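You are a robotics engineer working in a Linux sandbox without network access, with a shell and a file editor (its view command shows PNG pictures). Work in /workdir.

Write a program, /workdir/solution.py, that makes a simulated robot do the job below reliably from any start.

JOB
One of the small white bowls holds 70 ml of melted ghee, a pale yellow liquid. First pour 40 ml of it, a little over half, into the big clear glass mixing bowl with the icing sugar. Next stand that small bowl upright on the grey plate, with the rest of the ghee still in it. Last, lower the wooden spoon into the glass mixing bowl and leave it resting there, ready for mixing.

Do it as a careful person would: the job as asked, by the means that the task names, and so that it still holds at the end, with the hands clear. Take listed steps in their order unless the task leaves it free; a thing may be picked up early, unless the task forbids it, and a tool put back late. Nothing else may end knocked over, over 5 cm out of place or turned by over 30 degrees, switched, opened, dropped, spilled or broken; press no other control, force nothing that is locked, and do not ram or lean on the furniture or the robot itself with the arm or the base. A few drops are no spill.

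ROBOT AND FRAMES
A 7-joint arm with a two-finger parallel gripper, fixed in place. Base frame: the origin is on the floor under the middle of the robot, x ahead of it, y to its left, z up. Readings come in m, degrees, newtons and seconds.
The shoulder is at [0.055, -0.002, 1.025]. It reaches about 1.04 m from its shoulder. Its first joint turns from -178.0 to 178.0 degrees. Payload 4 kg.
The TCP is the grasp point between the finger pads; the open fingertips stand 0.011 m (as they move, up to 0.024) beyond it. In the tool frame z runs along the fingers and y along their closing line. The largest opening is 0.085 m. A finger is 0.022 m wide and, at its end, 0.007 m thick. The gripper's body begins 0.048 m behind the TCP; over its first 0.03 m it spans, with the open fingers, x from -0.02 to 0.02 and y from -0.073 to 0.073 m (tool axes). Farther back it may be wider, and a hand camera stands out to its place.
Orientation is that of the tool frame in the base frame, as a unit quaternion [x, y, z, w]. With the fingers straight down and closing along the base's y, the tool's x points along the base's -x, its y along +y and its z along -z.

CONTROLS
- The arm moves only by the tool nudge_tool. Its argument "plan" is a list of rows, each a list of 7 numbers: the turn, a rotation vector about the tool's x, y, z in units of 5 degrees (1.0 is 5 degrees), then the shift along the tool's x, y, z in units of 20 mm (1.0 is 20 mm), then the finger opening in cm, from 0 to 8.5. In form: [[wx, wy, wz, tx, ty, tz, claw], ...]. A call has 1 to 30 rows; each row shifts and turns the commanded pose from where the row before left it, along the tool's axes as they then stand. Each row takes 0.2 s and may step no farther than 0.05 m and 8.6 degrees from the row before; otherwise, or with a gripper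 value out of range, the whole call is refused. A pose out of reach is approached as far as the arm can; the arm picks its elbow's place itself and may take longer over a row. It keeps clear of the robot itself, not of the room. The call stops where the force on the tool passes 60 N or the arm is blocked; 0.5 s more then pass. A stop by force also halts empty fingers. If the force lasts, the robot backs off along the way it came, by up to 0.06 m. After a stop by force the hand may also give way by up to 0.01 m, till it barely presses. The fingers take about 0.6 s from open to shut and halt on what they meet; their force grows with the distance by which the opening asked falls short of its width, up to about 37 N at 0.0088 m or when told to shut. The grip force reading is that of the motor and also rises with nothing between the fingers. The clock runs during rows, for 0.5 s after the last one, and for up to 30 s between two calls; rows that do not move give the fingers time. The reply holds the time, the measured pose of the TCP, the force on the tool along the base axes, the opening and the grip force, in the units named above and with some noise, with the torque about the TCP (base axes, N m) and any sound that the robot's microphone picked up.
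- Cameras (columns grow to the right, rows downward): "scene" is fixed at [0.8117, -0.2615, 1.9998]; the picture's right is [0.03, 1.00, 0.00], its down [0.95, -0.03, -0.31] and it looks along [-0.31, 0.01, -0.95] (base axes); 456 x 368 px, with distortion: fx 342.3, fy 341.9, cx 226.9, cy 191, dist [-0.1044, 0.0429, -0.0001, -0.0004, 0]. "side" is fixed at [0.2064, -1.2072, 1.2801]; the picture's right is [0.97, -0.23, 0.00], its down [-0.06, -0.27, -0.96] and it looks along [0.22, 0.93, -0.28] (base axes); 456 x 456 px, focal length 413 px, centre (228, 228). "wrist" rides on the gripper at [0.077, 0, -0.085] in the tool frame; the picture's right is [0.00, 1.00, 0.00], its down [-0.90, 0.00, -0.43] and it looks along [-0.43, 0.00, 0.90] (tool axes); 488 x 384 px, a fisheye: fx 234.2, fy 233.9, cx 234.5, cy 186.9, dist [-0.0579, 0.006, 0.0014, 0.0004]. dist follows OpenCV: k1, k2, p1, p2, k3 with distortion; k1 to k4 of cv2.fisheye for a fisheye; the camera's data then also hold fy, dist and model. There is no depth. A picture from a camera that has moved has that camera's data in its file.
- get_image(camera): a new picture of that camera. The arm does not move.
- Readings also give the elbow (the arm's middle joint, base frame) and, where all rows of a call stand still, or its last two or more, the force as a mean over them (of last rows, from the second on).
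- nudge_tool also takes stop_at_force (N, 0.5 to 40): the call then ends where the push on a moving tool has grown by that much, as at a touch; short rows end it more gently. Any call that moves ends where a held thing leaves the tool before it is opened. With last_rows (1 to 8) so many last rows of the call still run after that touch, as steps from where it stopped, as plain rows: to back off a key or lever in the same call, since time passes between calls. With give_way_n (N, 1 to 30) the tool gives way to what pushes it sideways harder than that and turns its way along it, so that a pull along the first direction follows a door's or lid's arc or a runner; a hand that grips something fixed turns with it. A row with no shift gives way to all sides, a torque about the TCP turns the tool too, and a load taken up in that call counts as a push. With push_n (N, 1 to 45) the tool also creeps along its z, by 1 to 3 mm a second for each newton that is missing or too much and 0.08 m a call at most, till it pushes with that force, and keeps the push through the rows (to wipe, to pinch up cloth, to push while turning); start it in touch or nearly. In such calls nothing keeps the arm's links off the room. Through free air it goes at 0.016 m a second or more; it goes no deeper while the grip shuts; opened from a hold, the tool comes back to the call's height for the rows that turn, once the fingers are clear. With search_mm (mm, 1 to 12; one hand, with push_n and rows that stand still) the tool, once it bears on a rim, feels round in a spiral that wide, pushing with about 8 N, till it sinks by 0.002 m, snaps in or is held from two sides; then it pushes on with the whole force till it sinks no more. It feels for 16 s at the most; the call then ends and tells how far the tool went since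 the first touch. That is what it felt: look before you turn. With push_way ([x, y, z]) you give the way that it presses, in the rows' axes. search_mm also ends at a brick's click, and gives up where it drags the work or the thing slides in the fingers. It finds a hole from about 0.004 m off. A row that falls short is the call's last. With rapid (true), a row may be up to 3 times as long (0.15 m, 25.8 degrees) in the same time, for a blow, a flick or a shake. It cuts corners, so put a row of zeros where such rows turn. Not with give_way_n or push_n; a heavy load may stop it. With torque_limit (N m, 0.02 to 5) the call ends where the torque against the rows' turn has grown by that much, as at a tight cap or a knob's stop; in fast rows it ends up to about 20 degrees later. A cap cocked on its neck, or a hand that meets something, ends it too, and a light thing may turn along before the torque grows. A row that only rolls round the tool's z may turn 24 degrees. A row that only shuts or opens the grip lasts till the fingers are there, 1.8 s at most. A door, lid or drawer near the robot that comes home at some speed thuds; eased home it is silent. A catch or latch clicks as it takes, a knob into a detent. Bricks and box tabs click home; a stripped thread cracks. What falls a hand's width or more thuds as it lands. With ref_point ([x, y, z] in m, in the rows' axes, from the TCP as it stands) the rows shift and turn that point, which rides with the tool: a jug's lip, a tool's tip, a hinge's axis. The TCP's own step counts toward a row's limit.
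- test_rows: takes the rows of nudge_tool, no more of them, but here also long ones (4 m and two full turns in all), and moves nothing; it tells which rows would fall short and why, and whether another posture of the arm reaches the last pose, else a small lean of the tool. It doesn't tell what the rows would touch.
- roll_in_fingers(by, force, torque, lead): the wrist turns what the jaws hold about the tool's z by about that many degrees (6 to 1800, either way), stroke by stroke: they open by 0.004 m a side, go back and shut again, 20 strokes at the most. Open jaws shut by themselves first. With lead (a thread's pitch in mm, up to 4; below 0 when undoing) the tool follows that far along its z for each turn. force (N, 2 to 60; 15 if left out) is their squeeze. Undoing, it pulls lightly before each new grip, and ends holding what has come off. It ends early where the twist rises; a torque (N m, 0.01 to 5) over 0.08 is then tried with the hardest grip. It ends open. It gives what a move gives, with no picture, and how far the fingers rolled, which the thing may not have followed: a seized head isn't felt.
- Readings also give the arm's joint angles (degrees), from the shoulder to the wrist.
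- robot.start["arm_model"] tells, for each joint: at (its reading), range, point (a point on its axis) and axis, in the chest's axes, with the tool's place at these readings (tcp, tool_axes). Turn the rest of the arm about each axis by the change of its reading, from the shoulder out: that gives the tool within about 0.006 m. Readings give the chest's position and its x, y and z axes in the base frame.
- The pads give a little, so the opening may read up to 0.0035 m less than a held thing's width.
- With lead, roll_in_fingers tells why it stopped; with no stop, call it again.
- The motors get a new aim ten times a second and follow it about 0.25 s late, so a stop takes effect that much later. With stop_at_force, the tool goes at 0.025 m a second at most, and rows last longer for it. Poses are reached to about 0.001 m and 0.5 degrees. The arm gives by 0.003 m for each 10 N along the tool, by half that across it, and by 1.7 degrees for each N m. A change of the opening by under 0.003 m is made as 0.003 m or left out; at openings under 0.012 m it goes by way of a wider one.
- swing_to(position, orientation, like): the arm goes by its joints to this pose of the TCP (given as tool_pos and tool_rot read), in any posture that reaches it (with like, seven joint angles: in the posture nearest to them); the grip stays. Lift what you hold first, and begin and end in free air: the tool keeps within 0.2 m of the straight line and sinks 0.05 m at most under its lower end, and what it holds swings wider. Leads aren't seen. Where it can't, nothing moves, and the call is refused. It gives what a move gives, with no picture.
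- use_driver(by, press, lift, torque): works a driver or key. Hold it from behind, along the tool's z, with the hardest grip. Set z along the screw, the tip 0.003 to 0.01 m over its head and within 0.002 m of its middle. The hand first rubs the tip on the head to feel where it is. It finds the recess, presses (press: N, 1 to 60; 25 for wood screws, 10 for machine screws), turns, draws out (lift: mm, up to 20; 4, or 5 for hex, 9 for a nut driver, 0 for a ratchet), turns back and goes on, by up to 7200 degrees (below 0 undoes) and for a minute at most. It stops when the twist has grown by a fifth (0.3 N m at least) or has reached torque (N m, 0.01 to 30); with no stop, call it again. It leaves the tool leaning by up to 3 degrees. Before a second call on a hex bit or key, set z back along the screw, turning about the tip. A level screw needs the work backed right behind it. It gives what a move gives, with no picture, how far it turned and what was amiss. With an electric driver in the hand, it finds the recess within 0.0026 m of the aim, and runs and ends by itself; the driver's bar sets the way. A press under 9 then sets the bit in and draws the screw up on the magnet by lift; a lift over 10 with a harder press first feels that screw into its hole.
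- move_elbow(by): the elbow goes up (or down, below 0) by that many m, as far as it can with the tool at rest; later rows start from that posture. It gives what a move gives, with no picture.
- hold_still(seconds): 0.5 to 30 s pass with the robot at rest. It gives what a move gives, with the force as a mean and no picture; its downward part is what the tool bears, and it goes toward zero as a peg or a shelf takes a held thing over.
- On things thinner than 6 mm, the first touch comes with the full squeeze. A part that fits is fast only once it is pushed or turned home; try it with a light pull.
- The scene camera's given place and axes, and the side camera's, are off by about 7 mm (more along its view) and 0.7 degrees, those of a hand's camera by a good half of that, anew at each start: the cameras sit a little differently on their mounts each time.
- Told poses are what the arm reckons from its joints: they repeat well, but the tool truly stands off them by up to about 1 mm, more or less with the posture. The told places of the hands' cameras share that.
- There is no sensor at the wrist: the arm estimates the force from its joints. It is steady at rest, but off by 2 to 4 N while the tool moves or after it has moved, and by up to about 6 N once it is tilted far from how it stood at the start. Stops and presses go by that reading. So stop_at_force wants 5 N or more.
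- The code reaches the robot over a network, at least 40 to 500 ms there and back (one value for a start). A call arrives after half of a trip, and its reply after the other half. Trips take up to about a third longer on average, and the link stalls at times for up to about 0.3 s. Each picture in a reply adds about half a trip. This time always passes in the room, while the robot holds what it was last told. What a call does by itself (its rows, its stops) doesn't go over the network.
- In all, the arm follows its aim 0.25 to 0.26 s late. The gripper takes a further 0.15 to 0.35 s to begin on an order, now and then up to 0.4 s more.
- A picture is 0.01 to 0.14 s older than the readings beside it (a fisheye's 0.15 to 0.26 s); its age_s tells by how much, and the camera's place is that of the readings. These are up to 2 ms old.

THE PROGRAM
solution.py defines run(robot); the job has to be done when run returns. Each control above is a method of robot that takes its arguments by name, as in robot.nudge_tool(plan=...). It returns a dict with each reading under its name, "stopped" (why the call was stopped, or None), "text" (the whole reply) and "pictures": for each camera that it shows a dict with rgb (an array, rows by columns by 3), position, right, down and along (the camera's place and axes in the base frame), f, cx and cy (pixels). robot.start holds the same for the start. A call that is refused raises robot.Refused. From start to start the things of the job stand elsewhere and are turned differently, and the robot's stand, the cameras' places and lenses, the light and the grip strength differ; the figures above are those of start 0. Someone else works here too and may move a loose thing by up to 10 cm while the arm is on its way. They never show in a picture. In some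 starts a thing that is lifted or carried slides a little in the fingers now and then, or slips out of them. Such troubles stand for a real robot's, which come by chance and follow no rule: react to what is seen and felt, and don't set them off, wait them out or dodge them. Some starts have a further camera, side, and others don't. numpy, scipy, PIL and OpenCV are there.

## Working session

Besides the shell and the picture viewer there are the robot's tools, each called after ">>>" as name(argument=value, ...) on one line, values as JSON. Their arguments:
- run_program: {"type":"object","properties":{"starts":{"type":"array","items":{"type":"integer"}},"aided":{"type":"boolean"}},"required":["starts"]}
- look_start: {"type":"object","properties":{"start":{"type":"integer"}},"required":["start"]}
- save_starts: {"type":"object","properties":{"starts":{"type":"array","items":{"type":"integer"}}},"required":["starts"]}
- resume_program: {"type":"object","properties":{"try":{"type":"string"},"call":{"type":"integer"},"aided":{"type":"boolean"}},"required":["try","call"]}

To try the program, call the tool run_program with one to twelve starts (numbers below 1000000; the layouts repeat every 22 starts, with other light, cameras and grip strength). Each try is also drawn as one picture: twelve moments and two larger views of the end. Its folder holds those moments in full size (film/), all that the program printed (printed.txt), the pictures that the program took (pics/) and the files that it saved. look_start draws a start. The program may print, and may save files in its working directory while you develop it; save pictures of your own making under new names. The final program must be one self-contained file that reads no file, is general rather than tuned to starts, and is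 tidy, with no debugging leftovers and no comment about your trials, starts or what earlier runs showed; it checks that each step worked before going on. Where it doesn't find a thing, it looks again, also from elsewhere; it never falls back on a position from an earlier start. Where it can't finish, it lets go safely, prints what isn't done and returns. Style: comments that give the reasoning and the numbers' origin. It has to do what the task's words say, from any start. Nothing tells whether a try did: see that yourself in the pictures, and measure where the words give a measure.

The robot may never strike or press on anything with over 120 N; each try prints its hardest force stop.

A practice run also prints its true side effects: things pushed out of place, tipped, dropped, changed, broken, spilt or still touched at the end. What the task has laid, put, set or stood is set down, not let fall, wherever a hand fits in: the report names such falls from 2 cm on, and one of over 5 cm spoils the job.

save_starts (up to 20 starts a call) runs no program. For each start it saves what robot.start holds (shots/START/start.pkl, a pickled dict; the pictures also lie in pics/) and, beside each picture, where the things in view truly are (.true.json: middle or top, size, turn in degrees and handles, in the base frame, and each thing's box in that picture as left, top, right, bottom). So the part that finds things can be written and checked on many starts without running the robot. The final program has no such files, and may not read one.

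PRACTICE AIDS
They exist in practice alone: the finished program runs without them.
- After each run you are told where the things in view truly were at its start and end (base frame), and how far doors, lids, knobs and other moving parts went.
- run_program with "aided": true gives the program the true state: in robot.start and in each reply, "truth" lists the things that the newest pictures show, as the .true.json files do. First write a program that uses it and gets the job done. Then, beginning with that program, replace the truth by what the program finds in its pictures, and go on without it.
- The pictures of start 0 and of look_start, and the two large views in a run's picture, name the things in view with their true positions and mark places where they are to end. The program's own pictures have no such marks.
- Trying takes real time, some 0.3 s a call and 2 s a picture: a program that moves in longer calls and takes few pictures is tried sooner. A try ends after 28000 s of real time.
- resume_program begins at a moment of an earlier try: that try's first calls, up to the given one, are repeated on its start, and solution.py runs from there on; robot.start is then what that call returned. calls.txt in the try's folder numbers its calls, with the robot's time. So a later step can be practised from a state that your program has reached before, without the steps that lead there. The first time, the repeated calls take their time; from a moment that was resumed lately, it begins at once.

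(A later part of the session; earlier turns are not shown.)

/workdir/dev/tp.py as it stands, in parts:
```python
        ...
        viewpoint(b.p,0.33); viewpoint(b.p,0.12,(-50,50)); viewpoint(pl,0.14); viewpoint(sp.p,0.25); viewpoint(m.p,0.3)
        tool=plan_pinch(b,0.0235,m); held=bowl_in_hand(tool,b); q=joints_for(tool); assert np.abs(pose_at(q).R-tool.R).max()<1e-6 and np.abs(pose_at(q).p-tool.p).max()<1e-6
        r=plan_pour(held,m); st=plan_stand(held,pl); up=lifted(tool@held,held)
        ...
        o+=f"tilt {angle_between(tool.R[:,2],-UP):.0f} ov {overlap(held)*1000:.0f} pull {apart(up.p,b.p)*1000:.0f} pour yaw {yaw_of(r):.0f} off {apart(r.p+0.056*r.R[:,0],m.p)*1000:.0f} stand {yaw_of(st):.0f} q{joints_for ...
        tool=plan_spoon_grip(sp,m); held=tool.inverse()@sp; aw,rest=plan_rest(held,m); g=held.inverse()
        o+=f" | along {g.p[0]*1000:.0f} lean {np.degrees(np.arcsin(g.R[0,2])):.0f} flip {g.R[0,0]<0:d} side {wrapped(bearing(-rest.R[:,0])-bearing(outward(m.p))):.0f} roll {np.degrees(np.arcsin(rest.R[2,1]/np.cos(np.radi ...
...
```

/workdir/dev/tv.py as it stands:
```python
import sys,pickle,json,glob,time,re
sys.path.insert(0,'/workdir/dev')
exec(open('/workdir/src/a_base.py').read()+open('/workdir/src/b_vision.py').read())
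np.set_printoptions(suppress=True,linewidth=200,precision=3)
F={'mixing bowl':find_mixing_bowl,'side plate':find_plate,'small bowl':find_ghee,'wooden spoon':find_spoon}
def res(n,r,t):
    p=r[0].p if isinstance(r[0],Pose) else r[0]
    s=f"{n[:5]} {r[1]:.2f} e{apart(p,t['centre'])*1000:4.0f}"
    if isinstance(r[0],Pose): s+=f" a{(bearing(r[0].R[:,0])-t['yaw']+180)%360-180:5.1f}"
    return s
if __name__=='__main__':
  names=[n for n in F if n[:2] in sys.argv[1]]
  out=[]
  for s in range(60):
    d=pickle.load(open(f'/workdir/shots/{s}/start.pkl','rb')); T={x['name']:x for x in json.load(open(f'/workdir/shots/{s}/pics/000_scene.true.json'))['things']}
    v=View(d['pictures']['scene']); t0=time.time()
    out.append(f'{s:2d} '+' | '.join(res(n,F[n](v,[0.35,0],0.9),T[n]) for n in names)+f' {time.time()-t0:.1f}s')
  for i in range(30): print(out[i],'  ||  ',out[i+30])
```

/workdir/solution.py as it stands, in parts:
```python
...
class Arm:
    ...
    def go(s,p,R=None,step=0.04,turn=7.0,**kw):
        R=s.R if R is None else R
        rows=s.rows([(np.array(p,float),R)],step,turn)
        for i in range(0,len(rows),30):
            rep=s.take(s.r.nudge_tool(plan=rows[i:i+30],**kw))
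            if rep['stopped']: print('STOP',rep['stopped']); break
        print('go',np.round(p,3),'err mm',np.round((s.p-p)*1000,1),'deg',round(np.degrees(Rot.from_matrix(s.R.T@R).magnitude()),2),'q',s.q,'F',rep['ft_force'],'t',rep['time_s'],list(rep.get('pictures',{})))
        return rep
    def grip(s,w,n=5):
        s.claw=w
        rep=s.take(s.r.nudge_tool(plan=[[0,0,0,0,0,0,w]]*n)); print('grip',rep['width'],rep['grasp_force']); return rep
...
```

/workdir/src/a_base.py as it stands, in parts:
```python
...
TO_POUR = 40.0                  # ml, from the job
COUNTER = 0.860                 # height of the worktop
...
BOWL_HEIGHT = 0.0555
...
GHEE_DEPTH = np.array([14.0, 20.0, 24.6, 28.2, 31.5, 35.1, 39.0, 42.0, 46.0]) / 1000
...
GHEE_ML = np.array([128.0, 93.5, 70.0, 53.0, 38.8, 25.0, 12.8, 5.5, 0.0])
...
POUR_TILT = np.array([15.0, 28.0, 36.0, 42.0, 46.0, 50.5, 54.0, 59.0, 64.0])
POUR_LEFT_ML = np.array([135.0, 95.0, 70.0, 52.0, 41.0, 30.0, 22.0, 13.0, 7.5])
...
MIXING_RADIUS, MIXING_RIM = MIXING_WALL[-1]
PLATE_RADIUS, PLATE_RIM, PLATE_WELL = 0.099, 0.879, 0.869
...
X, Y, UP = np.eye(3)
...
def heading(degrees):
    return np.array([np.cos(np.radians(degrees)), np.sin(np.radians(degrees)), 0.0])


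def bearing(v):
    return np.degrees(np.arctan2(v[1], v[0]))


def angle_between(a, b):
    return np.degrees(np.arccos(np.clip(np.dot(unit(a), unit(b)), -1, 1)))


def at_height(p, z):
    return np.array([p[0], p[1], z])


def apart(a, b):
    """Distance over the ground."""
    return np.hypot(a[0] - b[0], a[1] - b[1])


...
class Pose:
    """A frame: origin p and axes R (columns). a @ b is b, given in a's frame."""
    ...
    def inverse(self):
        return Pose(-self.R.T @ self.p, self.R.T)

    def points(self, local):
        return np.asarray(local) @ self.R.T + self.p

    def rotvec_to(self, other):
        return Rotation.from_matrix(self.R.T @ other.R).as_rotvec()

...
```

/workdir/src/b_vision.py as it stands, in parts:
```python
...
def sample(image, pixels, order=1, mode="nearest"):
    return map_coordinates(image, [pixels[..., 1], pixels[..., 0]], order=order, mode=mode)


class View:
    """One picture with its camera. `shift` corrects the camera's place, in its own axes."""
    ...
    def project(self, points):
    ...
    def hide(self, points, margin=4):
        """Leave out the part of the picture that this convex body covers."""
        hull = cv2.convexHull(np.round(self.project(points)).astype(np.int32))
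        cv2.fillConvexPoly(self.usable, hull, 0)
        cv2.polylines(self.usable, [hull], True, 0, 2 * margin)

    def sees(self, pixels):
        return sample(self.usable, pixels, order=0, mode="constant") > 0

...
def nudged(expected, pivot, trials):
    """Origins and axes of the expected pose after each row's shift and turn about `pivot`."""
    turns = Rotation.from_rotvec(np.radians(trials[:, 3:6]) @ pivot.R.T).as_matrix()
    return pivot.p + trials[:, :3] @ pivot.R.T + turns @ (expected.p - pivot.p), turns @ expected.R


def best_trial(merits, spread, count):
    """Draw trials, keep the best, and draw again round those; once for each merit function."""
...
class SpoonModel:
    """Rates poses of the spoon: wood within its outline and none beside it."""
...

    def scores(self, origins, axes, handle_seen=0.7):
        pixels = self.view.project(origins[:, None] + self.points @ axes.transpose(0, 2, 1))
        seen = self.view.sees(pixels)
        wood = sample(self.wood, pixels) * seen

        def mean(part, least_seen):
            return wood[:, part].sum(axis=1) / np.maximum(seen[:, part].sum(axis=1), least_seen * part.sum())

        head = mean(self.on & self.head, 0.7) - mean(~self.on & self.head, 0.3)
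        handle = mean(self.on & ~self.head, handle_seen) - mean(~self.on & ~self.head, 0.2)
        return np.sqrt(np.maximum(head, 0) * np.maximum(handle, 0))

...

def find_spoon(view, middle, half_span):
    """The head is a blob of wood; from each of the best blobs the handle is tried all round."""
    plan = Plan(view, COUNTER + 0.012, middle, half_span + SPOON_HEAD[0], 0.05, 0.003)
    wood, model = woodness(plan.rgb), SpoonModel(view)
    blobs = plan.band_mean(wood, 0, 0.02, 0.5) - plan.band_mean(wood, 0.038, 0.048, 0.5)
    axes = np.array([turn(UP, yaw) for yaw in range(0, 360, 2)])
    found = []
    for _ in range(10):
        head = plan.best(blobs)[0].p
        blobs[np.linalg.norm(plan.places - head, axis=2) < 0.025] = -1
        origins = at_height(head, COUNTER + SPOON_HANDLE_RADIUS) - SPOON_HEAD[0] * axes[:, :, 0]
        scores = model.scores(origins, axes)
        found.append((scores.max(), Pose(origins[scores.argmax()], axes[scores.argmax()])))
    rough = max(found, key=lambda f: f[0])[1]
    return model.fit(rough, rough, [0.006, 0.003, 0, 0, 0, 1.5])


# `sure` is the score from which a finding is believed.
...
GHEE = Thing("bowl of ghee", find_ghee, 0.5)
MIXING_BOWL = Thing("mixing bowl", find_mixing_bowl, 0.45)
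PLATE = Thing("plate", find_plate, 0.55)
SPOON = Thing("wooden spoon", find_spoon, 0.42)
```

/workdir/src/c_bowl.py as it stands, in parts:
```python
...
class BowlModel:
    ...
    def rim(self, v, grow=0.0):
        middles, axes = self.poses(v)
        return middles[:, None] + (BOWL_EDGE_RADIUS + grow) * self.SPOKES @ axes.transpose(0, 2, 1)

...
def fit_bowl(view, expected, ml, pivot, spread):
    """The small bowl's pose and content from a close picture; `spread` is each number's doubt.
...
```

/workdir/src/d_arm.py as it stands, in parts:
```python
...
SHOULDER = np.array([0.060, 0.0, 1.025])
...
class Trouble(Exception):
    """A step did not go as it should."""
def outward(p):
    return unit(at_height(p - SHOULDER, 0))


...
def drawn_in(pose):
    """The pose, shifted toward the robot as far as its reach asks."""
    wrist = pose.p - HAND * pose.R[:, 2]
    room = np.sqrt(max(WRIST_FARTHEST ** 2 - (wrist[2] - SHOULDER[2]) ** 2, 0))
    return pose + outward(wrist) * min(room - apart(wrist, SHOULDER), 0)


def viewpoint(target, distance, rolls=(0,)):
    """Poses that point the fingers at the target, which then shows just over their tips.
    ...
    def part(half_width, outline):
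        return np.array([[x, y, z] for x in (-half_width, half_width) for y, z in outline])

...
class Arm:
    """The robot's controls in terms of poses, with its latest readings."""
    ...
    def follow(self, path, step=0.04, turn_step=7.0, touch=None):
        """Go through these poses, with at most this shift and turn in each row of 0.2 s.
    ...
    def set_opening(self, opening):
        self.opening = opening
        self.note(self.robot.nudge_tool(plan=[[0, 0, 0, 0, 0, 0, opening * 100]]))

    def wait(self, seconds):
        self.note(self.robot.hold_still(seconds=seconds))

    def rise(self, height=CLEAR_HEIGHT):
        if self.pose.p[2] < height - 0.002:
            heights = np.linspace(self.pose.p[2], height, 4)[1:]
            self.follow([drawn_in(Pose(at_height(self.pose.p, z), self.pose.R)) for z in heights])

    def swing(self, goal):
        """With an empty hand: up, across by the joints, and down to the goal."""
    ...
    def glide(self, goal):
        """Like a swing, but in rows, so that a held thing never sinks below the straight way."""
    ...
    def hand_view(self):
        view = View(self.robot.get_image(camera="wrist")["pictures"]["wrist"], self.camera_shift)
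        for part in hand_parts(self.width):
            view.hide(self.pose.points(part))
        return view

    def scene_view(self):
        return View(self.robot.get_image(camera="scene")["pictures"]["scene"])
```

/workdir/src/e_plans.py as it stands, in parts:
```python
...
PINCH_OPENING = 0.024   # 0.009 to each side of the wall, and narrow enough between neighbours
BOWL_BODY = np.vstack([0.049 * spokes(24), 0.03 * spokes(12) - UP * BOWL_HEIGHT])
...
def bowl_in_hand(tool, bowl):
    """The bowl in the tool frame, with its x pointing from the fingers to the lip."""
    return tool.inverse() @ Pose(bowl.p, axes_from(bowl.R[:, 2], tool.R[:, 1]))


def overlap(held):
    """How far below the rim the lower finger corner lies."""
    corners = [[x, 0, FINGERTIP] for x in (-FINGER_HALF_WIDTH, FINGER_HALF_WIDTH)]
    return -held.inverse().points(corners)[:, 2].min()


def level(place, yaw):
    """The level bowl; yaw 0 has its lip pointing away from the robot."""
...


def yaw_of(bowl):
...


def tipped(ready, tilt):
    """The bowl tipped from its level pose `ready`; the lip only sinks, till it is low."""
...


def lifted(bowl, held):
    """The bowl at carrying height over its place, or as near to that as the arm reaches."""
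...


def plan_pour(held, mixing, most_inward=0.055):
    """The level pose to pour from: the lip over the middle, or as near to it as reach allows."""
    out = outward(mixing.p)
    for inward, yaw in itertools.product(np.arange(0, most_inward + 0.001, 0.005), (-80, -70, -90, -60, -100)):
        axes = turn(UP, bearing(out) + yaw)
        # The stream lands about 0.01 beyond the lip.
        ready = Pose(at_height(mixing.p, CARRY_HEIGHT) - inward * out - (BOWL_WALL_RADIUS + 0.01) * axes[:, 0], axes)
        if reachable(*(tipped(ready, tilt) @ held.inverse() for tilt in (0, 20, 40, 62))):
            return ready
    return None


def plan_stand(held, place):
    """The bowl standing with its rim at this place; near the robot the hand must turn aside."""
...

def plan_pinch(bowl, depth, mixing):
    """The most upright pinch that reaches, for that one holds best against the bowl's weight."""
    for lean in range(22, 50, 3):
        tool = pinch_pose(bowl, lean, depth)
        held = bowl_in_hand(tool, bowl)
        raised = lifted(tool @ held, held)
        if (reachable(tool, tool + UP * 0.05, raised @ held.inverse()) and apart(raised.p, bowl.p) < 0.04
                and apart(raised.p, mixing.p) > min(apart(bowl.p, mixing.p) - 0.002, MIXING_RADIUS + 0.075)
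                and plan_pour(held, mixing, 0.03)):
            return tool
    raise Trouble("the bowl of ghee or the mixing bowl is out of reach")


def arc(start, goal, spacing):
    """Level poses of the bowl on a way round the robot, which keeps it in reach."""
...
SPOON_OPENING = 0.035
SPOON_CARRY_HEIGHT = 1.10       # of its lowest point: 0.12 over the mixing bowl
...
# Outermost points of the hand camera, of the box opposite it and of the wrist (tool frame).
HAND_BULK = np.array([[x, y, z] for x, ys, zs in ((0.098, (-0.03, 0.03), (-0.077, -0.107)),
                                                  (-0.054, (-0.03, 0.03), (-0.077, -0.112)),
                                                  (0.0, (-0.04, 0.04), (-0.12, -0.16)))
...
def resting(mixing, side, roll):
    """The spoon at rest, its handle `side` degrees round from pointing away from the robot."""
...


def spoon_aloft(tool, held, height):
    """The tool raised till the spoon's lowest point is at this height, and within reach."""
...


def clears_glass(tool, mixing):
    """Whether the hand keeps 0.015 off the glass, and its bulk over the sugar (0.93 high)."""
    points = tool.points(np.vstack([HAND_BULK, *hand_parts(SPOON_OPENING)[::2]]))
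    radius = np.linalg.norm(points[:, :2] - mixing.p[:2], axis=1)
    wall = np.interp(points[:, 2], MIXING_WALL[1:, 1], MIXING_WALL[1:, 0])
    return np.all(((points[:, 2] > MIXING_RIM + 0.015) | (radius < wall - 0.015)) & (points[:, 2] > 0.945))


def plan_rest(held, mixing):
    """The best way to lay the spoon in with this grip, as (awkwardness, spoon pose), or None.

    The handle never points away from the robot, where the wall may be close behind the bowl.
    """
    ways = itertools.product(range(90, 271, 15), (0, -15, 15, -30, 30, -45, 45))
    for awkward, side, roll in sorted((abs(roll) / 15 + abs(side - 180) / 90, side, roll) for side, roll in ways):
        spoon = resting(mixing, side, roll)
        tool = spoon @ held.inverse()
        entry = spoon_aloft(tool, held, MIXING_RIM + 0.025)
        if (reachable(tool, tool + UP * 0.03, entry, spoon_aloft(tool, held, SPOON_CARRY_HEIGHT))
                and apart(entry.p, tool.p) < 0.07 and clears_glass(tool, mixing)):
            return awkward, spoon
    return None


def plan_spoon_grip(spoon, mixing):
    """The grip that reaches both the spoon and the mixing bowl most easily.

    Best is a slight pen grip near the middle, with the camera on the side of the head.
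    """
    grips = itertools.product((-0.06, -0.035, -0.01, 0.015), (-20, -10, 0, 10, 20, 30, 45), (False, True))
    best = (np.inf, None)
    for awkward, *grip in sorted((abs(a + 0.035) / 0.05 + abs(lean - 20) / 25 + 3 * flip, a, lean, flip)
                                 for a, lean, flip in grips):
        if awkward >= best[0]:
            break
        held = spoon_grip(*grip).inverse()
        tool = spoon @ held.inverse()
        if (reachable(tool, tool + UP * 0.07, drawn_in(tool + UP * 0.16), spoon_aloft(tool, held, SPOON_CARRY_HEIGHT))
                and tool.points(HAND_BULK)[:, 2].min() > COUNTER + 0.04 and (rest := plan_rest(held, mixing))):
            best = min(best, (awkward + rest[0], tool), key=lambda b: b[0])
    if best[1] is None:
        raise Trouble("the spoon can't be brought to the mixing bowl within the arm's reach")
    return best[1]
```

```bash
cd /workdir; python3 - <<'EOF'
s=open('src/e_plans.py').read()
s=s.replace("def plan_pour(held, mixing, most_inward=0.055):","def plan_pour(held, mixing, most_inward=0.07):").replace("plan_pour(held, mixing, 0.03)","plan_pour(held, mixing, 0.045)")
s=s.replace("(0.098, (-0.03, 0.03)","(0.098, (-0.02, 0.02)").replace("(-0.054, (-0.03, 0.03)","(-0.054, (-0.025, 0.025)")
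s=s.replace('''    """Whether the hand keeps 0.015 off the glass, and its bulk over the sugar (0.93 high)."""''','''    """Whether the hand keeps 0.01 off the glass and over the sugar, which is 0.925 high."""''')
s=s.replace("np.all(((points[:, 2] > MIXING_RIM + 0.015) | (radius < wall - 0.015)) & (points[:, 2] > 0.945))","np.all(((points[:, 2] > MIXING_RIM + 0.01) | (radius < wall - 0.01)) & (points[:, 2] > 0.935))")
s=s.replace('''    The handle never points away from the robot, where the wall may be close behind the bowl.
    """
    ways = itertools.product(range(90, 271, 15), (0, -15, 15, -30, 30, -45, 45))
    for awkward, side, roll in sorted((abs(roll) / 15 + abs(side - 180) / 90, side, roll) for side, roll in ways):
''','''    The handle sticks out by 0.045, so it is kept from pointing at the wall behind the bowl.
    """
    ways = itertools.product(range(60, 301, 15), range(-40, 41, 10))
    for awkward, side, roll in sorted(((roll / 20) ** 2 + ((side - 180) / 90) ** 4, side, roll) for side, roll in ways):
''')
s=s.replace("(-0.06, -0.035, -0.01, 0.015), (-20, -10, 0, 10, 20, 30, 45), (False, True))","np.arange(-0.075, 0.041, 0.02), range(-45, 46, 5), (False, True))")
s=s.replace("abs(a + 0.035) / 0.05 + abs(lean - 20) / 25 + 3 * flip","((a + 0.035) / 0.04) ** 2 + ((lean - 10) / 25) ** 2 + 3 * flip")
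open('src/e_plans.py','w').write(s)

s=open('src/b_vision.py').read()
i=s.index("    def scores(self"); j=s.index("def find_spoon")
s=s[:i]+'''    def scores(self, origins, axes, least_seen=(0.7, 0.7)):
        """`least_seen`: the shares of head and handle that should show; 0 leaves one out."""
        pixels = self.view.project(origins[:, None] + self.points @ axes.transpose(0, 2, 1))
        seen = self.view.sees(pixels)
        wood = sample(self.wood, pixels) * seen

        def mean(part, least):
            return wood[:, part].sum(axis=1) / np.maximum(seen[:, part].sum(axis=1), least * part.sum())

        ends = [mean(self.on & end, least) - mean(~self.on & end, least / 2)
                for end, least in zip((self.head, ~self.head), least_seen) if least]
        return np.prod(np.maximum(ends, 0), axis=0) ** (1 / len(ends))

    def fit(self, expected, pivot, spread):
        """The best pose near the expected one, judged by the parts that the hand leaves in view."""
        seen = self.view.sees(self.view.project(expected.points(self.points)))
        shares = [seen[self.on & end].mean() for end in (self.head, ~self.head)]
        least_seen = [0.8 * share * (share > least) for share, least in zip(shares, (0.4, 0.1))]
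        if not any(least_seen):
            return expected, 0.0

        def merit(trials):
            return self.scores(*nudged(expected, pivot, trials), least_seen)

        best = best_trial([merit] * 5, np.array(spread), 300)[None]
        origins, axes = nudged(expected, pivot, best)
        return Pose(origins[0], axes[0]), float(merit(best)[0])


'''+s[j:]
s=s.replace('''    rough = max(found, key=lambda f: f[0])[1]
    return model.fit(rough, rough, [0.006, 0.003, 0, 0, 0, 1.5])
''','''    rough = max(found, key=lambda f: f[0])[1]
    pose, _ = model.fit(rough, rough, [0.006, 0.003, 0, 0, 0, 1.5])
    return pose, float(model.scores(pose.p[None], pose.R[None])[0])
''')
open('src/b_vision.py','w').write(s)
EOF
python3 dev/tp.py | cut -c1-230
cat > src/f_job.py <<'EOF'
# ---------------------------------------------------------------- the job

# Doubts for fit_bowl: shift (3), turn (3), depth of the ghee. In the hand (tool axes) the
# bowl can only slide and turn in the plane of the pads.
STANDING = [0.006, 0.006, 0.003, 0.1, 0.1, 0.1, 0.004]
IN_HAND = [0.005, 0.001, 0.005, 0.7, 5.0, 0.7, 0.004]
BOWL_SURE = 0.5         # share of both lines that must match
LEAST_OVERLAP = 0.014   # with less of the wall between the pads, the bowl is gripped anew
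POUR_TOLERANCE = 2.0    # ml; about as well as the level can be read
TOUCH = 6.0             # N; the force reading wanders by up to 4 N in a move


class Cook:
    """The three steps. Each can be begun again after `recover`."""

    def __init__(self, robot):
        self.arm = Arm(robot)
        self.scene = View(robot.start["pictures"]["scene"])     # the newest scene picture
        self.where = {}         # per thing, the pose in which it was last seen
        self.holding = None     # the thing in the hand,
        self.held = None        # its pose in the tool frame
        self.taken_from = None  # and its pose before it was lifted
        self.ml = 70.0          # ghee in the small bowl as last read; at first, as the job says
        self.ml_to_keep = None

    # -- finding things

    def spot(self, thing, view, middle, half_span):
        pose, score = thing.find(view, middle, half_span)
        if score >= thing.sure:
            self.where[thing] = pose
        return score >= thing.sure

    def search(self, thing):
        """With an empty hand: find the thing from afar."""
        worktop = (SHOULDER + 0.25 * X, 0.95)
        if thing not in self.where and self.spot(thing, self.scene, *worktop):
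            return
        # Look at its last place and then round the mixing bowl, which stands in the middle of
        # the work. The hand stays near the robot, off the walls, and each move also uncovers
        # something for the scene camera.
        ahead = bearing(outward(self.where.get(MIXING_BOWL, self.arm.pose).p))
        targets = [self.where[thing].p] if thing in self.where else []
        targets += [SHOULDER + r * heading(ahead + a) for r, a in ((0.7, 10), (0.45, 45), (0.45, -40), (0.3, 0))]
        for target in targets:
            self.arm.swing(*viewpoint(at_height(target, COUNTER), 0.38))
            if self.spot(thing, self.arm.hand_view(), target, 0.45):
                return
            self.scene = self.arm.scene_view()
            if self.spot(thing, self.scene, *worktop):
                return
        raise Trouble(f"the {thing.name} was not found")

    def know(self, *things):
        for thing in things:
            if thing not in self.where:
                self.search(thing)

    def look_at(self, thing, distance):
        """With an empty hand: bring the thing's place up to date from nearby."""
        self.know(thing)
        for _ in range(2):
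            self.arm.swing(*viewpoint(self.where[thing].p, distance))
            view = self.arm.hand_view()
            if self.spot(thing, view, self.where[thing].p, 0.2):
                return view
            self.search(thing)
        raise Trouble(f"the {thing.name} can't be made out from nearby")

    def confirm(self, thing, view):
        """With a full hand: find the thing again, 0.1 away at most. Returns how far it moved."""
        before = self.where[thing].p
        if not (self.spot(thing, view, before, 0.14) or self.spot(thing, self.arm.scene_view(), before, 0.14)):
            del self.where[thing]
            raise Trouble(f"the {thing.name} is not where it was")
        return apart(before, self.where[thing].p)

    # -- the small bowl

    def see_standing_bowl(self, expected):
        fit = fit_bowl(self.arm.hand_view(), expected, self.ml, expected, STANDING)
        if fit.score < BOWL_SURE:
            raise Trouble("the bowl of ghee does not stand where it should")
        return fit

    def examine_bowl(self):
        """The standing bowl's place and content, to about 0.001 and 1 ml.

        The hand camera sits a few mm off its told place. That error turns with the hand and
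        the bowl doesn't, so two pictures with the hand rolled either way tell the two apart.
        """
        foot = PLATE_WELL if self.bowl_is_on_plate() else COUNTER
        self.look_at(GHEE, 0.25)
        rough = at_height(self.where[GHEE].p, foot + BOWL_HEIGHT)
        rows, sides, amounts = [], [], []
        for pose in viewpoint(rough, 0.13, rolls=(-50, 50)):
            self.arm.follow([pose])
            view = self.arm.hand_view()
            fit = fit_bowl(view, Pose(rough), self.ml, Pose(rough), STANDING)
            if fit.score < BOWL_SURE:
                raise Trouble("the bowl of ghee can't be made out from nearby")
            rows.append(np.column_stack([X, Y, -view.R]))
            sides.append(fit.pose.p - rough)
            amounts.append(fit.ml)
        dx, dy, *shift = np.linalg.lstsq(np.vstack(rows), np.concatenate(sides), rcond=None)[0]
        if np.linalg.norm(self.arm.camera_shift + shift) > 0.013:
            raise Trouble("the bowl of ghee was moved between two pictures")
        self.arm.camera_shift += shift
        self.where[GHEE], self.ml = Pose(rough + [dx, dy, 0]), np.mean(amounts)
        print(f"#examine shift {self.arm.camera_shift * 1000} ml {amounts}")

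    def bowl_is_on_plate(self):
        return GHEE in self.where and PLATE in self.where and apart(self.where[GHEE].p, self.where[PLATE].p) < 0.035

    def take_bowl(self, next_place):
        self.examine_bowl()
        if self.ml_to_keep is None:
            self.ml_to_keep = self.ml - TO_POUR
        bowl = self.where[GHEE]
        # As deep as the fingers go without dipping into the ghee, and the wall stays straight.
        depth = min(np.interp(-self.ml, -GHEE_ML, GHEE_DEPTH) - 0.001, 0.028)
        tool = plan_pinch(bowl, depth, self.where[MIXING_BOWL], next_place)
        self.arm.opening = PINCH_OPENING
        for height, step, touch in ((depth + 0.02, 0.03, None), (0, 0.01, TOUCH)):
            if self.arm.follow([tool + UP * height], step, touch=touch):
                raise Trouble("the fingers met something beside the bowl")
            if apart(self.see_standing_bowl(bowl).pose.p, bowl.p) > 0.005:
                raise Trouble("the bowl of ghee was moved")
        self.arm.set_opening(0)
        if not 0.003 < self.arm.width < 0.010:      # the wall is 0.005 to 0.007 thick
            raise Trouble("the fingers missed the bowl's wall")
        self.holding, self.held = GHEE, bowl_in_hand(self.arm.pose, bowl)
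        self.taken_from = self.bowl()
        # A little way first: over the neighbours, and low enough for a slip to do no harm.
        for goal in (self.bowl() + UP * 0.015, self.bowl() + UP * 0.06, lifted(self.bowl(), self.held)):
            self.move_bowl([goal], step=0.012)
            self.check_bowl()

    def bowl(self):
        return self.arm.pose @ self.held

    def move_bowl(self, path, step=0.02, turn_step=4.0, touch=None):
        """0.1 m and 20 degrees a second keep the ghee's swell well under the rim."""
        return self.arm.follow([drawn_in(pose @ self.held.inverse()) for pose in path], step, turn_step, touch)

    def check_bowl(self, least_overlap=LEAST_OVERLAP):
        """See how the bowl sits in the fingers and read the ghee. Returns the picture."""
        if self.arm.width < 0.002:
            raise Trouble("the bowl slipped out of the fingers")
        view = self.arm.hand_view()
        for doubt in (1, 2):
            fit = fit_bowl(view, self.bowl(), self.ml, self.arm.pose, doubt * np.array(IN_HAND))
            if fit.score >= BOWL_SURE:
                break
        else:
            raise Trouble("the bowl in the hand can't be made out")
        self.held, self.ml = bowl_in_hand(self.arm.pose, fit.pose), fit.ml
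        print(f"#bowl overlap {overlap(self.held) * 1000:.1f} tilt {angle_between(fit.pose.R[:, 2], UP):.1f} ml {fit.ml:.1f} score {fit.score:.2f} w {self.arm.width} {self.held.p * 1000}")
        if overlap(self.held) < least_overlap:
            raise Trouble("the bowl is sliding out of the fingers")
        view.hide(self.bowl().points(BOWL_BODY), margin=6)
        return view

    def carry_bowl(self, goal):
        """In short legs, each followed by a look at the grip. Returns the last picture."""
        for stop in arc(self.bowl(), goal, 0.17):
            self.move_bowl(arc(self.bowl(), stop, 0.02))
            # Going back for a new grip only pays while that is the shorter way.
            turn_back = apart(stop.p, self.taken_from.p) < apart(stop.p, goal.p) or self.ml > self.ml_to_keep + 6
            view = self.check_bowl(LEAST_OVERLAP if turn_back else 0)
        return view

    def set_bowl_down(self, standing):
        """From a little over its place: down till it touches, then let go."""
        self.move_bowl([standing + UP * 0.012], step=0.012)
        touched = self.move_bowl([standing + UP * -0.008], step=0.004, touch=TOUCH)
        gap = self.bowl().p[2] - standing.p[2]
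        print(f"#set down {touched} gap {gap * 1000:.1f}")
        if gap > 0.007:
            raise Trouble("something is in the way under the bowl")
        self.where[GHEE] = Pose(at_height(self.bowl().p, standing.p[2]))
        self.arm.set_opening(PINCH_OPENING)
        self.holding = None
        self.arm.follow([drawn_in(self.arm.pose + UP * 0.045)], step=0.015)

    def over_mixing_bowl(self):
        """Bring the level bowl to where it is poured from, and return that pose."""
        for _ in range(4):
            ready = plan_pour(self.held, self.where[MIXING_BOWL])
            if ready is None:
                raise Trouble("with this grip the mixing bowl is out of reach")
            view = self.carry_bowl(ready)
            # The level is read best, and the grip known best, once the bowl is level.
            if self.confirm(MIXING_BOWL, view) < 0.015 and angle_between(self.bowl().R[:, 2], UP) < 4:
                return ready
        raise Trouble("the bowl does not come to rest over the mixing bowl")

    def pour_ghee(self):
        def tilt_for(ml):
            return np.interp(-ml, -POUR_LEFT_ML, POUR_TILT)

        self.know(MIXING_BOWL, GHEE, PLATE)
        self.take_bowl(MIXING_BOWL)
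        bias = 0.0      # how much more tilt this grip has needed than the table says
        for _ in range(8):
            ready = self.over_mixing_bowl()
            before, excess = self.ml, self.ml - self.ml_to_keep
            if excess < POUR_TOLERANCE:
                print(f"Poured about {TO_POUR - excess:.0f} ml of ghee; {self.ml:.0f} ml are left.")
                return
            # Too much can't be taken back, so a long pour stops a sixth short.
            aim = self.ml_to_keep + (excess / 6 if excess > 12 else 0)
            tilt = tilt_for(aim) + bias
            brink = tilt_for(before) - 6
            self.move_bowl([tipped(ready, t) for t in np.linspace(0, brink, 12)[1:]])
            self.move_bowl([tipped(ready, t) for t in np.linspace(brink, tilt, 14)[1:]])
            self.arm.wait(2.0)
            self.ml = aim
            self.move_bowl([tipped(ready, t) for t in np.linspace(tilt, 0, 16)[1:]])
            self.arm.wait(1.0)
            self.check_bowl()
            print(f"#tilt {tilt:.1f} aim {aim:.1f} before {before:.1f} after {self.ml:.1f} keep {self.ml_to_keep:.1f}")
            bias = np.clip(tilt - tilt_for(self.ml) + (1.0 if before - self.ml < 1 else 0), -6, 10)
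        raise Trouble("the ghee does not run as it should")

    def stand_bowl_on_plate(self):
        if self.holding is None:
            self.look_at(PLATE, 0.3)
            self.take_bowl(PLATE)
        for _ in range(4):
            standing = plan_stand(self.held, at_height(self.where[PLATE].p, PLATE_WELL + BOWL_HEIGHT))
            if standing is None:
                raise Trouble("with this grip the plate is out of reach")
            if apart(self.bowl().p, standing.p) > 0.06:
                self.move_bowl([lifted(self.bowl(), self.held)])
                self.carry_bowl(lifted(standing, self.held))
            # From this low the plate shows all round the bowl.
            self.move_bowl([standing + UP * 0.04], step=0.015)
            if self.confirm(PLATE, self.check_bowl(0)) < 0.012:
                break
        else:
            raise Trouble("the plate does not stay in one place")
        self.set_bowl_down(standing)
        self.arm.opening = 0.085
        self.arm.follow([drawn_in(Pose(at_height(self.arm.pose.p, 1.02), self.arm.pose.R))])
        fit = self.see_standing_bowl(self.where[GHEE])
        self.where[GHEE] = fit.pose
        view = self.arm.hand_view()
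        view.hide(fit.pose.points(BOWL_BODY))
        self.confirm(PLATE, view)
        if not self.bowl_is_on_plate():
            raise Trouble("the bowl is not in the middle of the plate")
        print(f"The small bowl stands on the plate with about {fit.ml:.0f} ml of ghee.")

    # -- the spoon

    def take_spoon(self):
        self.arm.opening = 0.085
        self.look_at(MIXING_BOWL, 0.3)
        self.look_at(SPOON, 0.28)
        spoon = self.where[SPOON]
        tool = plan_spoon_grip(spoon, self.where[MIXING_BOWL])
        held = tool.inverse() @ spoon
        self.arm.set_opening(SPOON_OPENING)
        self.arm.swing(tool + UP * 0.05)
        spoon, score = SpoonModel(self.arm.hand_view()).fit(spoon, spoon, [0.005, 0.005, 0, 0, 0, 1.5])
        print(f"#spoon hover {score:.2f} {apart(spoon.p, self.where[SPOON].p) * 1000:.1f}")
        if score < SPOON.sure or apart(spoon.p, self.where[SPOON].p) > 0.02:
            raise Trouble("the spoon was moved")
        tool = spoon @ held.inverse()
        self.arm.follow([tool + UP * 0.015], step=0.02)
        self.arm.follow([tool], step=0.005, touch=TOUCH)
        if self.arm.pose.p[2] > tool.p[2] + 0.005:
            raise Trouble("the fingers met something beside the spoon")
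        self.arm.set_opening(0)
        if not 0.008 < self.arm.width < 0.018:      # the handle is 0.012 thick
            raise Trouble("the fingers missed the spoon")
        self.holding, self.held, self.taken_from = SPOON, self.arm.pose.inverse() @ spoon, spoon
        self.arm.follow([drawn_in(self.arm.pose + UP * 0.04)], step=0.015)
        self.check_spoon()
        self.arm.follow([spoon_aloft(self.arm.pose, self.held, SPOON_CARRY_HEIGHT)], step=0.025)

    def check_spoon(self):
        """See how the spoon sits in the fingers, if enough of it shows. Returns the picture."""
        if self.arm.width < 0.006:
            raise Trouble("the spoon slipped out of the fingers")
        view = self.arm.hand_view()
        spoon = self.arm.pose @ self.held
        # It can slide along its handle and pitch about the line between the pads.
        pads = Pose(spoon.p + spoon.R[:, 0] * self.held.inverse().points([0, 0, 0.016])[0], spoon.R)
        seen, score = SpoonModel(view).fit(spoon, pads, [0.006, 0.001, 0.001, 0, 4.0, 0.5])
        print(f"#spoon held {score:.2f} {spoon.R.T @ (seen.p - spoon.p) * 1000} {np.degrees(spoon.rotvec_to(seen))} w {self.arm.width}")
        if score >= SPOON.sure:
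            self.held = self.arm.pose.inverse() @ seen
        return view

    def lay_spoon_in(self):
        self.take_spoon()
        for _ in range(4):
            rest = plan_rest(self.held, self.where[MIXING_BOWL])
            if rest is None:
                raise Trouble("with this grip the spoon can't be laid into the mixing bowl")
            spoon, held = rest[1], self.held
            self.arm.glide(spoon_aloft(spoon @ held.inverse(), held, SPOON_CARRY_HEIGHT))
            self.arm.follow([spoon_aloft(spoon @ held.inverse(), held, MIXING_RIM + 0.025)], step=0.025)
            moved = self.confirm(MIXING_BOWL, self.check_spoon())
            print(f"#mixing moved {moved * 1000:.0f}")
            if moved < 0.02 and np.linalg.norm(held.rotvec_to(self.held)) < np.radians(10):
                break
        else:
            raise Trouble("the spoon does not come to rest over the mixing bowl")
        spoon = resting(self.where[MIXING_BOWL], *rest[2:])
        tool = spoon @ self.held.inverse()
        self.arm.follow([drawn_in(tool + UP * 0.03)], step=0.015)
        touched = self.arm.follow([drawn_in(tool + UP * -0.004)], step=0.005, touch=TOUCH)
        print(f"#spoon down {touched} {(self.arm.pose.p - tool.p) * 1000}")
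        self.arm.set_opening(SPOON_OPENING)
        self.holding = None
        self.arm.follow([self.arm.pose + self.arm.pose.R[:, 2] * -0.03], step=0.015)
        view = self.look_at(MIXING_BOWL, 0.3)
        seen, score = SpoonModel(view).fit(resting(self.where[MIXING_BOWL], rest[2], 0),
                                           self.where[MIXING_BOWL], [0.01, 0.01, 0.003, 1, 1, 12])
        print(f"#spoon rest {score:.2f}")
        if score < 0.3:
            raise Trouble("the spoon is not seen in the mixing bowl")
        print("The spoon rests in the mixing bowl.")

    # -- when something goes wrong

    def recover(self):
        """Put back what is held, open the hand and raise it."""
        if self.holding and self.arm.width < 0.002:
            self.holding = None
        if self.holding == GHEE:
            home = plan_stand(self.held, self.taken_from.p) or self.taken_from
            if apart(self.bowl().p, home.p) > 0.02:
                self.move_bowl([lifted(level(self.bowl().p, yaw_of(self.bowl())), self.held)])
                self.move_bowl(arc(self.bowl(), lifted(home, self.held), 0.02) + [home + UP * 0.06])
            self.set_bowl_down(home)
        elif self.holding == SPOON:
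            tool = self.taken_from @ self.held.inverse()
            self.arm.follow([spoon_aloft(self.arm.pose, self.held, SPOON_CARRY_HEIGHT)])
            self.arm.glide(spoon_aloft(tool, self.held, SPOON_CARRY_HEIGHT))
            self.arm.follow([drawn_in(tool + UP * 0.03)])
            self.arm.follow([drawn_in(tool)], step=0.005, touch=TOUCH)
            self.holding = None
        self.arm.set_opening(max(self.arm.opening, PINCH_OPENING))
        self.arm.rise()
        self.arm.set_opening(0.085)


def run(robot):
    cook = Cook(robot)
    steps = [("pour 40 ml of ghee into the mixing bowl", cook.pour_ghee),
             ("stand the small bowl on the plate", cook.stand_bowl_on_plate),
             ("lay the spoon into the mixing bowl", cook.lay_spoon_in)]
    setbacks = 0
    while steps and setbacks < 8:
        try:
            steps[0][1]()
            del steps[0]
        except (Trouble, robot.Refused) as trouble:
            setbacks += 1
            print(f"Could not yet {steps[0][0]}: {trouble}.")
            try:
                cook.recover()
            except (Trouble, robot.Refused) as trouble:
                print(f"Could not put things back: {trouble}.")
                break
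    for task, _ in steps:
        print(f"Not done: {task}.")
EOF
python3 - <<'EOF'
s=open('/workdir/src/e_plans.py').read()
s=s.replace("def plan_pinch(bowl, depth, mixing):","def plan_pinch(bowl, depth, mixing, next_place):").replace("and plan_pour(held, mixing, 0.045)):","and (next_place != MIXING_BOWL or plan_pour(held, mixing, 0.045))):")
s=s.replace("return awkward, spoon","return awkward, spoon, side, roll")
open('/workdir/src/e_plans.py','w').write(s)
s=open('/workdir/dev/tp.py').read()
s=s.replace("plan_pinch(b,0.0235,m)","plan_pinch(b,0.0235,m,MIXING_BOWL)").replace("aw,rest=","aw,rest,_,_=")
open('/workdir/dev/tp.py','w').write(s)
EOF
cat > build.sh <<'EOF'
#!/bin/sh
cd /workdir; cat src/a_base.py src/b_vision.py src/c_bowl.py src/d_arm.py src/e_plans.py src/f_job.py > solution.py
[ -n "$1" ] && cat "$1" >> solution.py
python3 -c "import ast;ast.parse(open('solution.py').read())"
EOF
chmod +x build.sh
```

```text
 0 tilt 25 ov 23 pull 0 pour yaw -85 off 0 stand -120 q[ 27.   6.   0. 133.  33.  50. -91.] [True, True] | along -38 lean 10 flip 0 side 105 roll 10 q7 -10>-71 0.1s
 1 tilt 33 ov 23 pull 0 pour yaw -94 off 45 stand -120 q[  -2.   14.    0.  129.   48.   48. -100.] [True, True] | along -35 lean 0 flip 0 side 90 roll 30 q7 -143>-81 0.6s
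 2 tilt 28 ov 23 pull 0 pour yaw -94 off 30 stand -110 q[  7.   8.   0. 132.  42.  44. -85.] [True, True] | along -45 lean 40 flip 0 side -180 roll 0 q7 -121>0 0.3s
 3 tilt 25 ov 23 pull 0 pour yaw -85 off 0 stand -100 q[ 85.   7.   0. 132.  40.  39. -69.] [True, True] | along -31 lean -15 flip 0 side 90 roll 0 q7 -12>-70 0.1s
 4 tilt 28 ov 23 pull 2 pour yaw -94 off 40 stand -70 q[ 72.  19.   0. 117.  22.  19.  -5.] [True, True] | along -34 lean -5 flip 0 side 105 roll 30 q7 -38>-59 0.4s
 5 tilt 31 ov 23 pull 0 pour yaw -94 off 35 stand -110 q[ 75.  10.   0. 132.  48.  42. -89.] [True, True] | along -38 lean 10 flip 0 side 120 roll 30 q7 149>-58 0.5s
 6 tilt 25 ov 23 pull 4 pour yaw -94 off 5 stand -100 q[  5.   7.   0. 132.  40.  39. -69.] [True, True] | along -12 lean -10 flip 0 side 90 roll 20 q7 141>-66 0.2s
 7 tilt 25 ov 23 pull 0 pour yaw -94 off 20 stand -70 q[ 80.  21.   0. 112.  19.  25.  -3.] [True, True] | along -44 lean 35 flip 0 side 180 roll 0 q7 -149>0 0.2s
 8 tilt 42 ov 23 pull 25 pour yaw -84 off 0 stand -120 q[ 114.   18.    0.  130.   63.   48. -116.] [True, True] | along -34 lean -5 flip 0 side 105 roll 30 q7 162>-60 0.3s
 9 tilt 33 ov 23 pull 0 pour yaw -94 off 40 stand -120 q[   8.   11.    0.  133.   47.   49. -104.] [True, True] | along -35 lean 0 flip 0 side 90 roll 30 q7 148>-81 0.5s
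10 tilt 25 ov 23 pull 29 pour yaw -84 off 0 stand -110 q[ 75.   6.   0. 133.  37.  45. -81.] [True, True] | along -36 lean 5 flip 0 side 120 roll 20 q7 -163>-53 0.1s
11 tilt 25 ov 23 pull 0 pour yaw -85 off 0 stand -110 q[ 23.   8.   0. 131.  37.  45. -79.] [True, True] | along -11 lean -15 flip 0 side 90 roll 10 q7 158>-66 0.1s
12 tilt 42 ov 23 pull 0 pour yaw -94 off 40 stand -120 q[  -9.   16.    0.  133.   62.   49. -118.] [True, True] | along -36 lean 5 flip 0 side 90 roll 40 q7 129>-87 1.1s
13 tilt 31 ov 23 pull 0 pour yaw -94 off 30 stand -70 q[-42.   9.   0. 132.  40.  11. -25.] [True, True] | along -31 lean -15 flip 0 side 75 roll 20 q7 160>-80 0.3s
14 tilt 31 ov 23 pull 8 pour yaw -94 off 30 stand -110 q[ 31.  10.   0. 132.  48.  42. -89.] [True, True] | along -34 lean -5 flip 0 side 105 roll 30 q7 147>-60 0.4s
15 tilt 42 ov 23 pull 0 pour yaw -94 off 40 stand -110 q[ -19.   17.    0.  133.   73.   41. -113.] [True, True] TROUBLE the spoon can't be brought to the mixing bowl within the arm's reach 0.2s
16 tilt 25 ov 23 pull 0 pour yaw -94 off 10 stand -100 q[-11.   9.   0. 129.  39.  39. -67.] [True, True] | along -43 lean 30 flip 0 side 150 roll 10 q7 -81>-35 0.1s
17 tilt 42 ov 23 pull 0 pour yaw -94 off 30 stand -120 q[   9.   18.    0.  131.   63.   48. -116.] [True, True] | along -12 lean -10 flip 0 side 75 roll 30 q7 159>-87 0.5s
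18 tilt 25 ov 23 pull 14 pour yaw -85 off 0 stand -70 q[ 70.   7.   0. 131.  29.  20. -17.] [True, True] | along -14 lean -5 flip 0 side 105 roll 10 q7 40>-56 0.1s
19 tilt 31 ov 23 pull 0 pour yaw -94 off 45 stand -130 q[  39.    9.    0.  132.   37.   54. -106.] [True, True] | along -46 lean 45 flip 0 side -180 roll 0 q7 47>0 0.3s
20 tilt 31 ov 23 pull 0 pour yaw -94 off 30 stand -70 q[-33.  11.   0. 130.  37.  11. -21.] [True, True] | along -65 lean 40 flip 0 side -180 roll 0 q7 -158>0 0.1s
21 tilt 25 ov 23 pull 0 pour yaw -94 off 30 stand -130 q[ 36.   6.   0. 133.  30.  54. -99.] [True, True] | along -44 lean 35 flip 0 side 165 roll 10 q7 -111>-18 0.2s
```

```bash
cd /workdir; export OMP_NUM_THREADS=1 OPENBLAS_NUM_THREADS=1; sed -i 's/^def res(n,r,t):/def res(n,r,t):/; s/if isinstance(r\[0\],Pose): s+=/if n=="wooden spoon": s+=/' dev/tv.py; sed -i "s#open('/workdir/src/b_vision.py').read())#open('/workdir/src/b_vision.py').read()+open('/workdir/src/d_arm.py').read())#" dev/tv.py; (python3 dev/tv.py mi,si > /tmp/tv1.txt 2>&1 &  python3 dev/tv.py wo > /tmp/tv2.txt 2>&1; wait); cat /tmp/tv1.txt /tmp/tv2.txt
```

```text
 0 mixin 0.69 e  28 | side  0.83 e  37 1.8s   ||   30 mixin 0.82 e  18 | side  0.74 e  21 1.9s
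 1 mixin 0.82 e  30 | side  0.99 e  21 1.7s   ||   31 mixin 0.75 e  11 | side  0.91 e   5 2.0s
 2 mixin 0.80 e  21 | side  0.85 e  16 1.8s   ||   32 mixin 0.83 e  11 | side  0.79 e   7 2.0s
 3 mixin 0.87 e  12 | side  0.93 e  19 1.8s   ||   33 mixin 0.84 e   4 | side  1.00 e   9 1.9s
 4 mixin 0.59 e   8 | side  0.95 e   2 1.8s   ||   34 mixin 0.84 e   4 | side  0.82 e   5 1.9s
 5 mixin 0.56 e   8 | side  0.98 e   8 1.8s   ||   35 mixin 0.80 e   9 | side  0.99 e  15 1.8s
 6 mixin 0.94 e   7 | side  0.99 e  14 1.7s   ||   36 mixin 0.74 e  14 | side  0.98 e  21 1.8s
 7 mixin 0.62 e  17 | side  0.89 e  13 1.8s   ||   37 mixin 0.80 e  10 | side  0.74 e  24 1.8s
 8 mixin 0.90 e  20 | side  0.82 e  12 1.8s   ||   38 mixin 0.88 e  28 | side  0.95 e  15 1.9s
 9 mixin 0.83 e  26 | side  0.86 e  25 1.9s   ||   39 mixin 0.87 e  16 | side  0.88 e  12 1.9s
10 mixin 0.80 e  19 | side  0.78 e  33 1.8s   ||   40 mixin 0.85 e  18 | side  0.99 e  25 1.9s
11 mixin 0.74 e  18 | side  0.99 e  11 1.9s   ||   41 mixin 0.82 e  18 | side  0.87 e  16 1.8s
12 mixin 0.85 e   3 | side  0.68 e   5 1.9s   ||   42 mixin 0.61 e  15 | side  0.98 e  23 1.7s
13 mixin 0.96 e  11 | side  0.92 e   5 1.8s   ||   43 mixin 0.87 e  27 | side  0.43 e 476 1.8s
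14 mixin 0.84 e   5 | side  0.98 e   3 1.8s   ||   44 mixin 0.79 e  11 | side  0.74 e  15 1.9s
15 mixin 0.84 e  11 | side  0.76 e  14 1.8s   ||   45 mixin 0.88 e   8 | side  0.98 e  15 1.8s
16 mixin 0.83 e   8 | side  0.91 e  12 1.8s   ||   46 mixin 0.91 e   4 | side  0.99 e  12 1.8s
17 mixin 0.81 e  21 | side  0.78 e  21 1.8s   ||   47 mixin 0.81 e  16 | side  0.49 e  10 1.9s
18 mixin 0.93 e  10 | side  0.96 e  11 1.9s   ||   48 mixin 0.65 e   8 | side  0.95 e   8 1.8s
19 mixin 0.93 e  11 | side  0.88 e  13 2.0s   ||   49 mixin 0.67 e  12 | side  0.98 e   5 1.8s
20 mixin 0.61 e   6 | side  0.99 e   2 2.0s   ||   50 mixin 0.81 e  13 | side  0.88 e   9 1.9s
21 mixin 0.81 e   2 | side  0.72 e   4 2.0s   ||   51 mixin 0.64 e   1 | side  0.88 e   2 1.9s
22 mixin 0.79 e  15 | side  0.87 e  14 1.9s   ||   52 mixin 0.94 e   4 | side  0.77 e   2 1.8s
23 mixin 0.82 e   8 | side  0.92 e  13 1.9s   ||   53 mixin 0.81 e  28 | side  0.77 e  24 1.8s
24 mixin 0.84 e   6 | side  0.94 e   8 1.9s   ||   54 mixin 0.75 e  22 | side  0.40 e 602 1.7s
25 mixin 0.80 e  16 | side  0.90 e  14 1.9s   ||   55 mixin 0.81 e   8 | side  0.74 e  14 1.7s
26 mixin 0.70 e  18 | side  0.73 e  22 1.8s   ||   56 mixin 0.84 e  12 | side  0.72 e   9 1.8s
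27 mixin 0.50 e   4 | side  1.00 e   9 1.9s   ||   57 mixin 0.91 e  11 | side  0.97 e  17 1.8s
28 mixin 0.83 e  12 | side  0.99 e   8 2.0s   ||   58 mixin 0.81 e  12 | side  0.96 e  12 1.6s
29 mixin 0.79 e   9 | side  0.78 e   5 1.9s   ||   59 mixin 0.80 e   8 | side  0.83 e  23 1.5s
 0 woode 0.56 e  30 a -0.8 0.6s   ||   30 woode 0.54 e  23 a  0.0 0.5s
 1 woode 0.70 e  19 a  0.5 0.5s   ||   31 woode 0.68 e  11 a -0.1 0.6s
 2 woode 0.63 e  16 a -0.4 0.5s   ||   32 woode 0.45 e   9 a -1.0 0.5s
 3 woode 0.33 e  13 a  0.6 0.5s   ||   33 woode 0.66 e   5 a -0.1 0.5s
 4 woode 0.64 e   6 a -0.0 0.5s   ||   34 woode 0.65 e   5 a  0.4 0.5s
 5 woode 0.49 e   6 a -0.2 0.5s   ||   35 woode 0.58 e  15 a  0.4 0.5s
 6 woode 0.62 e   9 a -0.3 0.5s   ||   36 woode 0.62 e  32 a  0.4 0.6s
 7 woode 0.50 e  17 a  0.5 0.5s   ||   37 woode 0.50 e  15 a  0.0 0.5s
 8 woode 0.53 e  17 a -0.7 0.6s   ||   38 woode 0.44 e   9 a  0.6 0.5s
 9 woode 0.67 e  24 a -0.5 0.5s   ||   39 woode 0.60 e  15 a  0.9 0.6s
10 woode 0.48 e  30 a -1.0 0.5s   ||   40 woode 0.70 e  18 a  0.9 0.6s
11 woode 0.69 e  11 a  0.3 0.5s   ||   41 woode 0.45 e  27 a -1.4 0.6s
12 woode 0.55 e   2 a -0.1 0.5s   ||   42 woode 0.68 e  22 a  0.7 0.6s
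13 woode 0.56 e   7 a  0.4 0.5s   ||   43 woode 0.58 e  21 a -0.3 0.6s
14 woode 0.61 e   5 a  1.1 0.5s   ||   44 woode 0.49 e  15 a -0.2 0.5s
15 woode 0.52 e  10 a  1.0 0.5s   ||   45 woode 0.63 e  11 a -0.6 0.5s
16 woode 0.54 e  10 a  0.1 0.5s   ||   46 woode 0.67 e   9 a -0.0 0.5s
17 woode 0.60 e  20 a  0.3 0.5s   ||   47 woode 0.23 e   7 a  2.8 0.6s
18 woode 0.68 e   7 a  0.5 0.5s   ||   48 woode 0.53 e  11 a -0.1 0.5s
19 woode 0.45 e  19 a -0.5 0.6s   ||   49 woode 0.53 e   8 a  0.0 0.5s
20 woode 0.65 e   2 a  0.7 0.5s   ||   50 woode 0.53 e  18 a -0.5 0.5s
21 woode 0.56 e   3 a -0.3 0.5s   ||   51 woode 0.43 e   4 a  0.0 0.5s
22 woode 0.55 e  11 a -0.1 0.5s   ||   52 woode 0.56 e   2 a -0.4 0.5s
23 woode 0.75 e  11 a  0.4 0.5s   ||   53 woode 0.65 e  17 a -0.2 0.5s
24 woode 0.63 e   8 a -0.5 0.5s   ||   54 woode 0.61 e   8 a -0.7 0.5s
25 woode 0.67 e  11 a  0.7 0.5s   ||   55 woode 0.64 e  11 a  0.3 0.5s
26 woode 0.63 e  14 a  0.1 0.5s   ||   56 woode 0.65 e   7 a  0.9 0.5s
27 woode 0.33 e  19 a  2.2 0.5s   ||   57 woode 0.56 e  14 a -0.2 0.5s
28 woode 0.60 e  10 a -0.2 0.5s   ||   58 woode 0.59 e   7 a  0.7 0.5s
29 woode 0.53 e  13 a -1.2 0.5s   ||   59 woode 0.58 e  20 a  0.9 0.6s
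```

```bash
cd /workdir; ./build.sh
```

```text
(no output)
```

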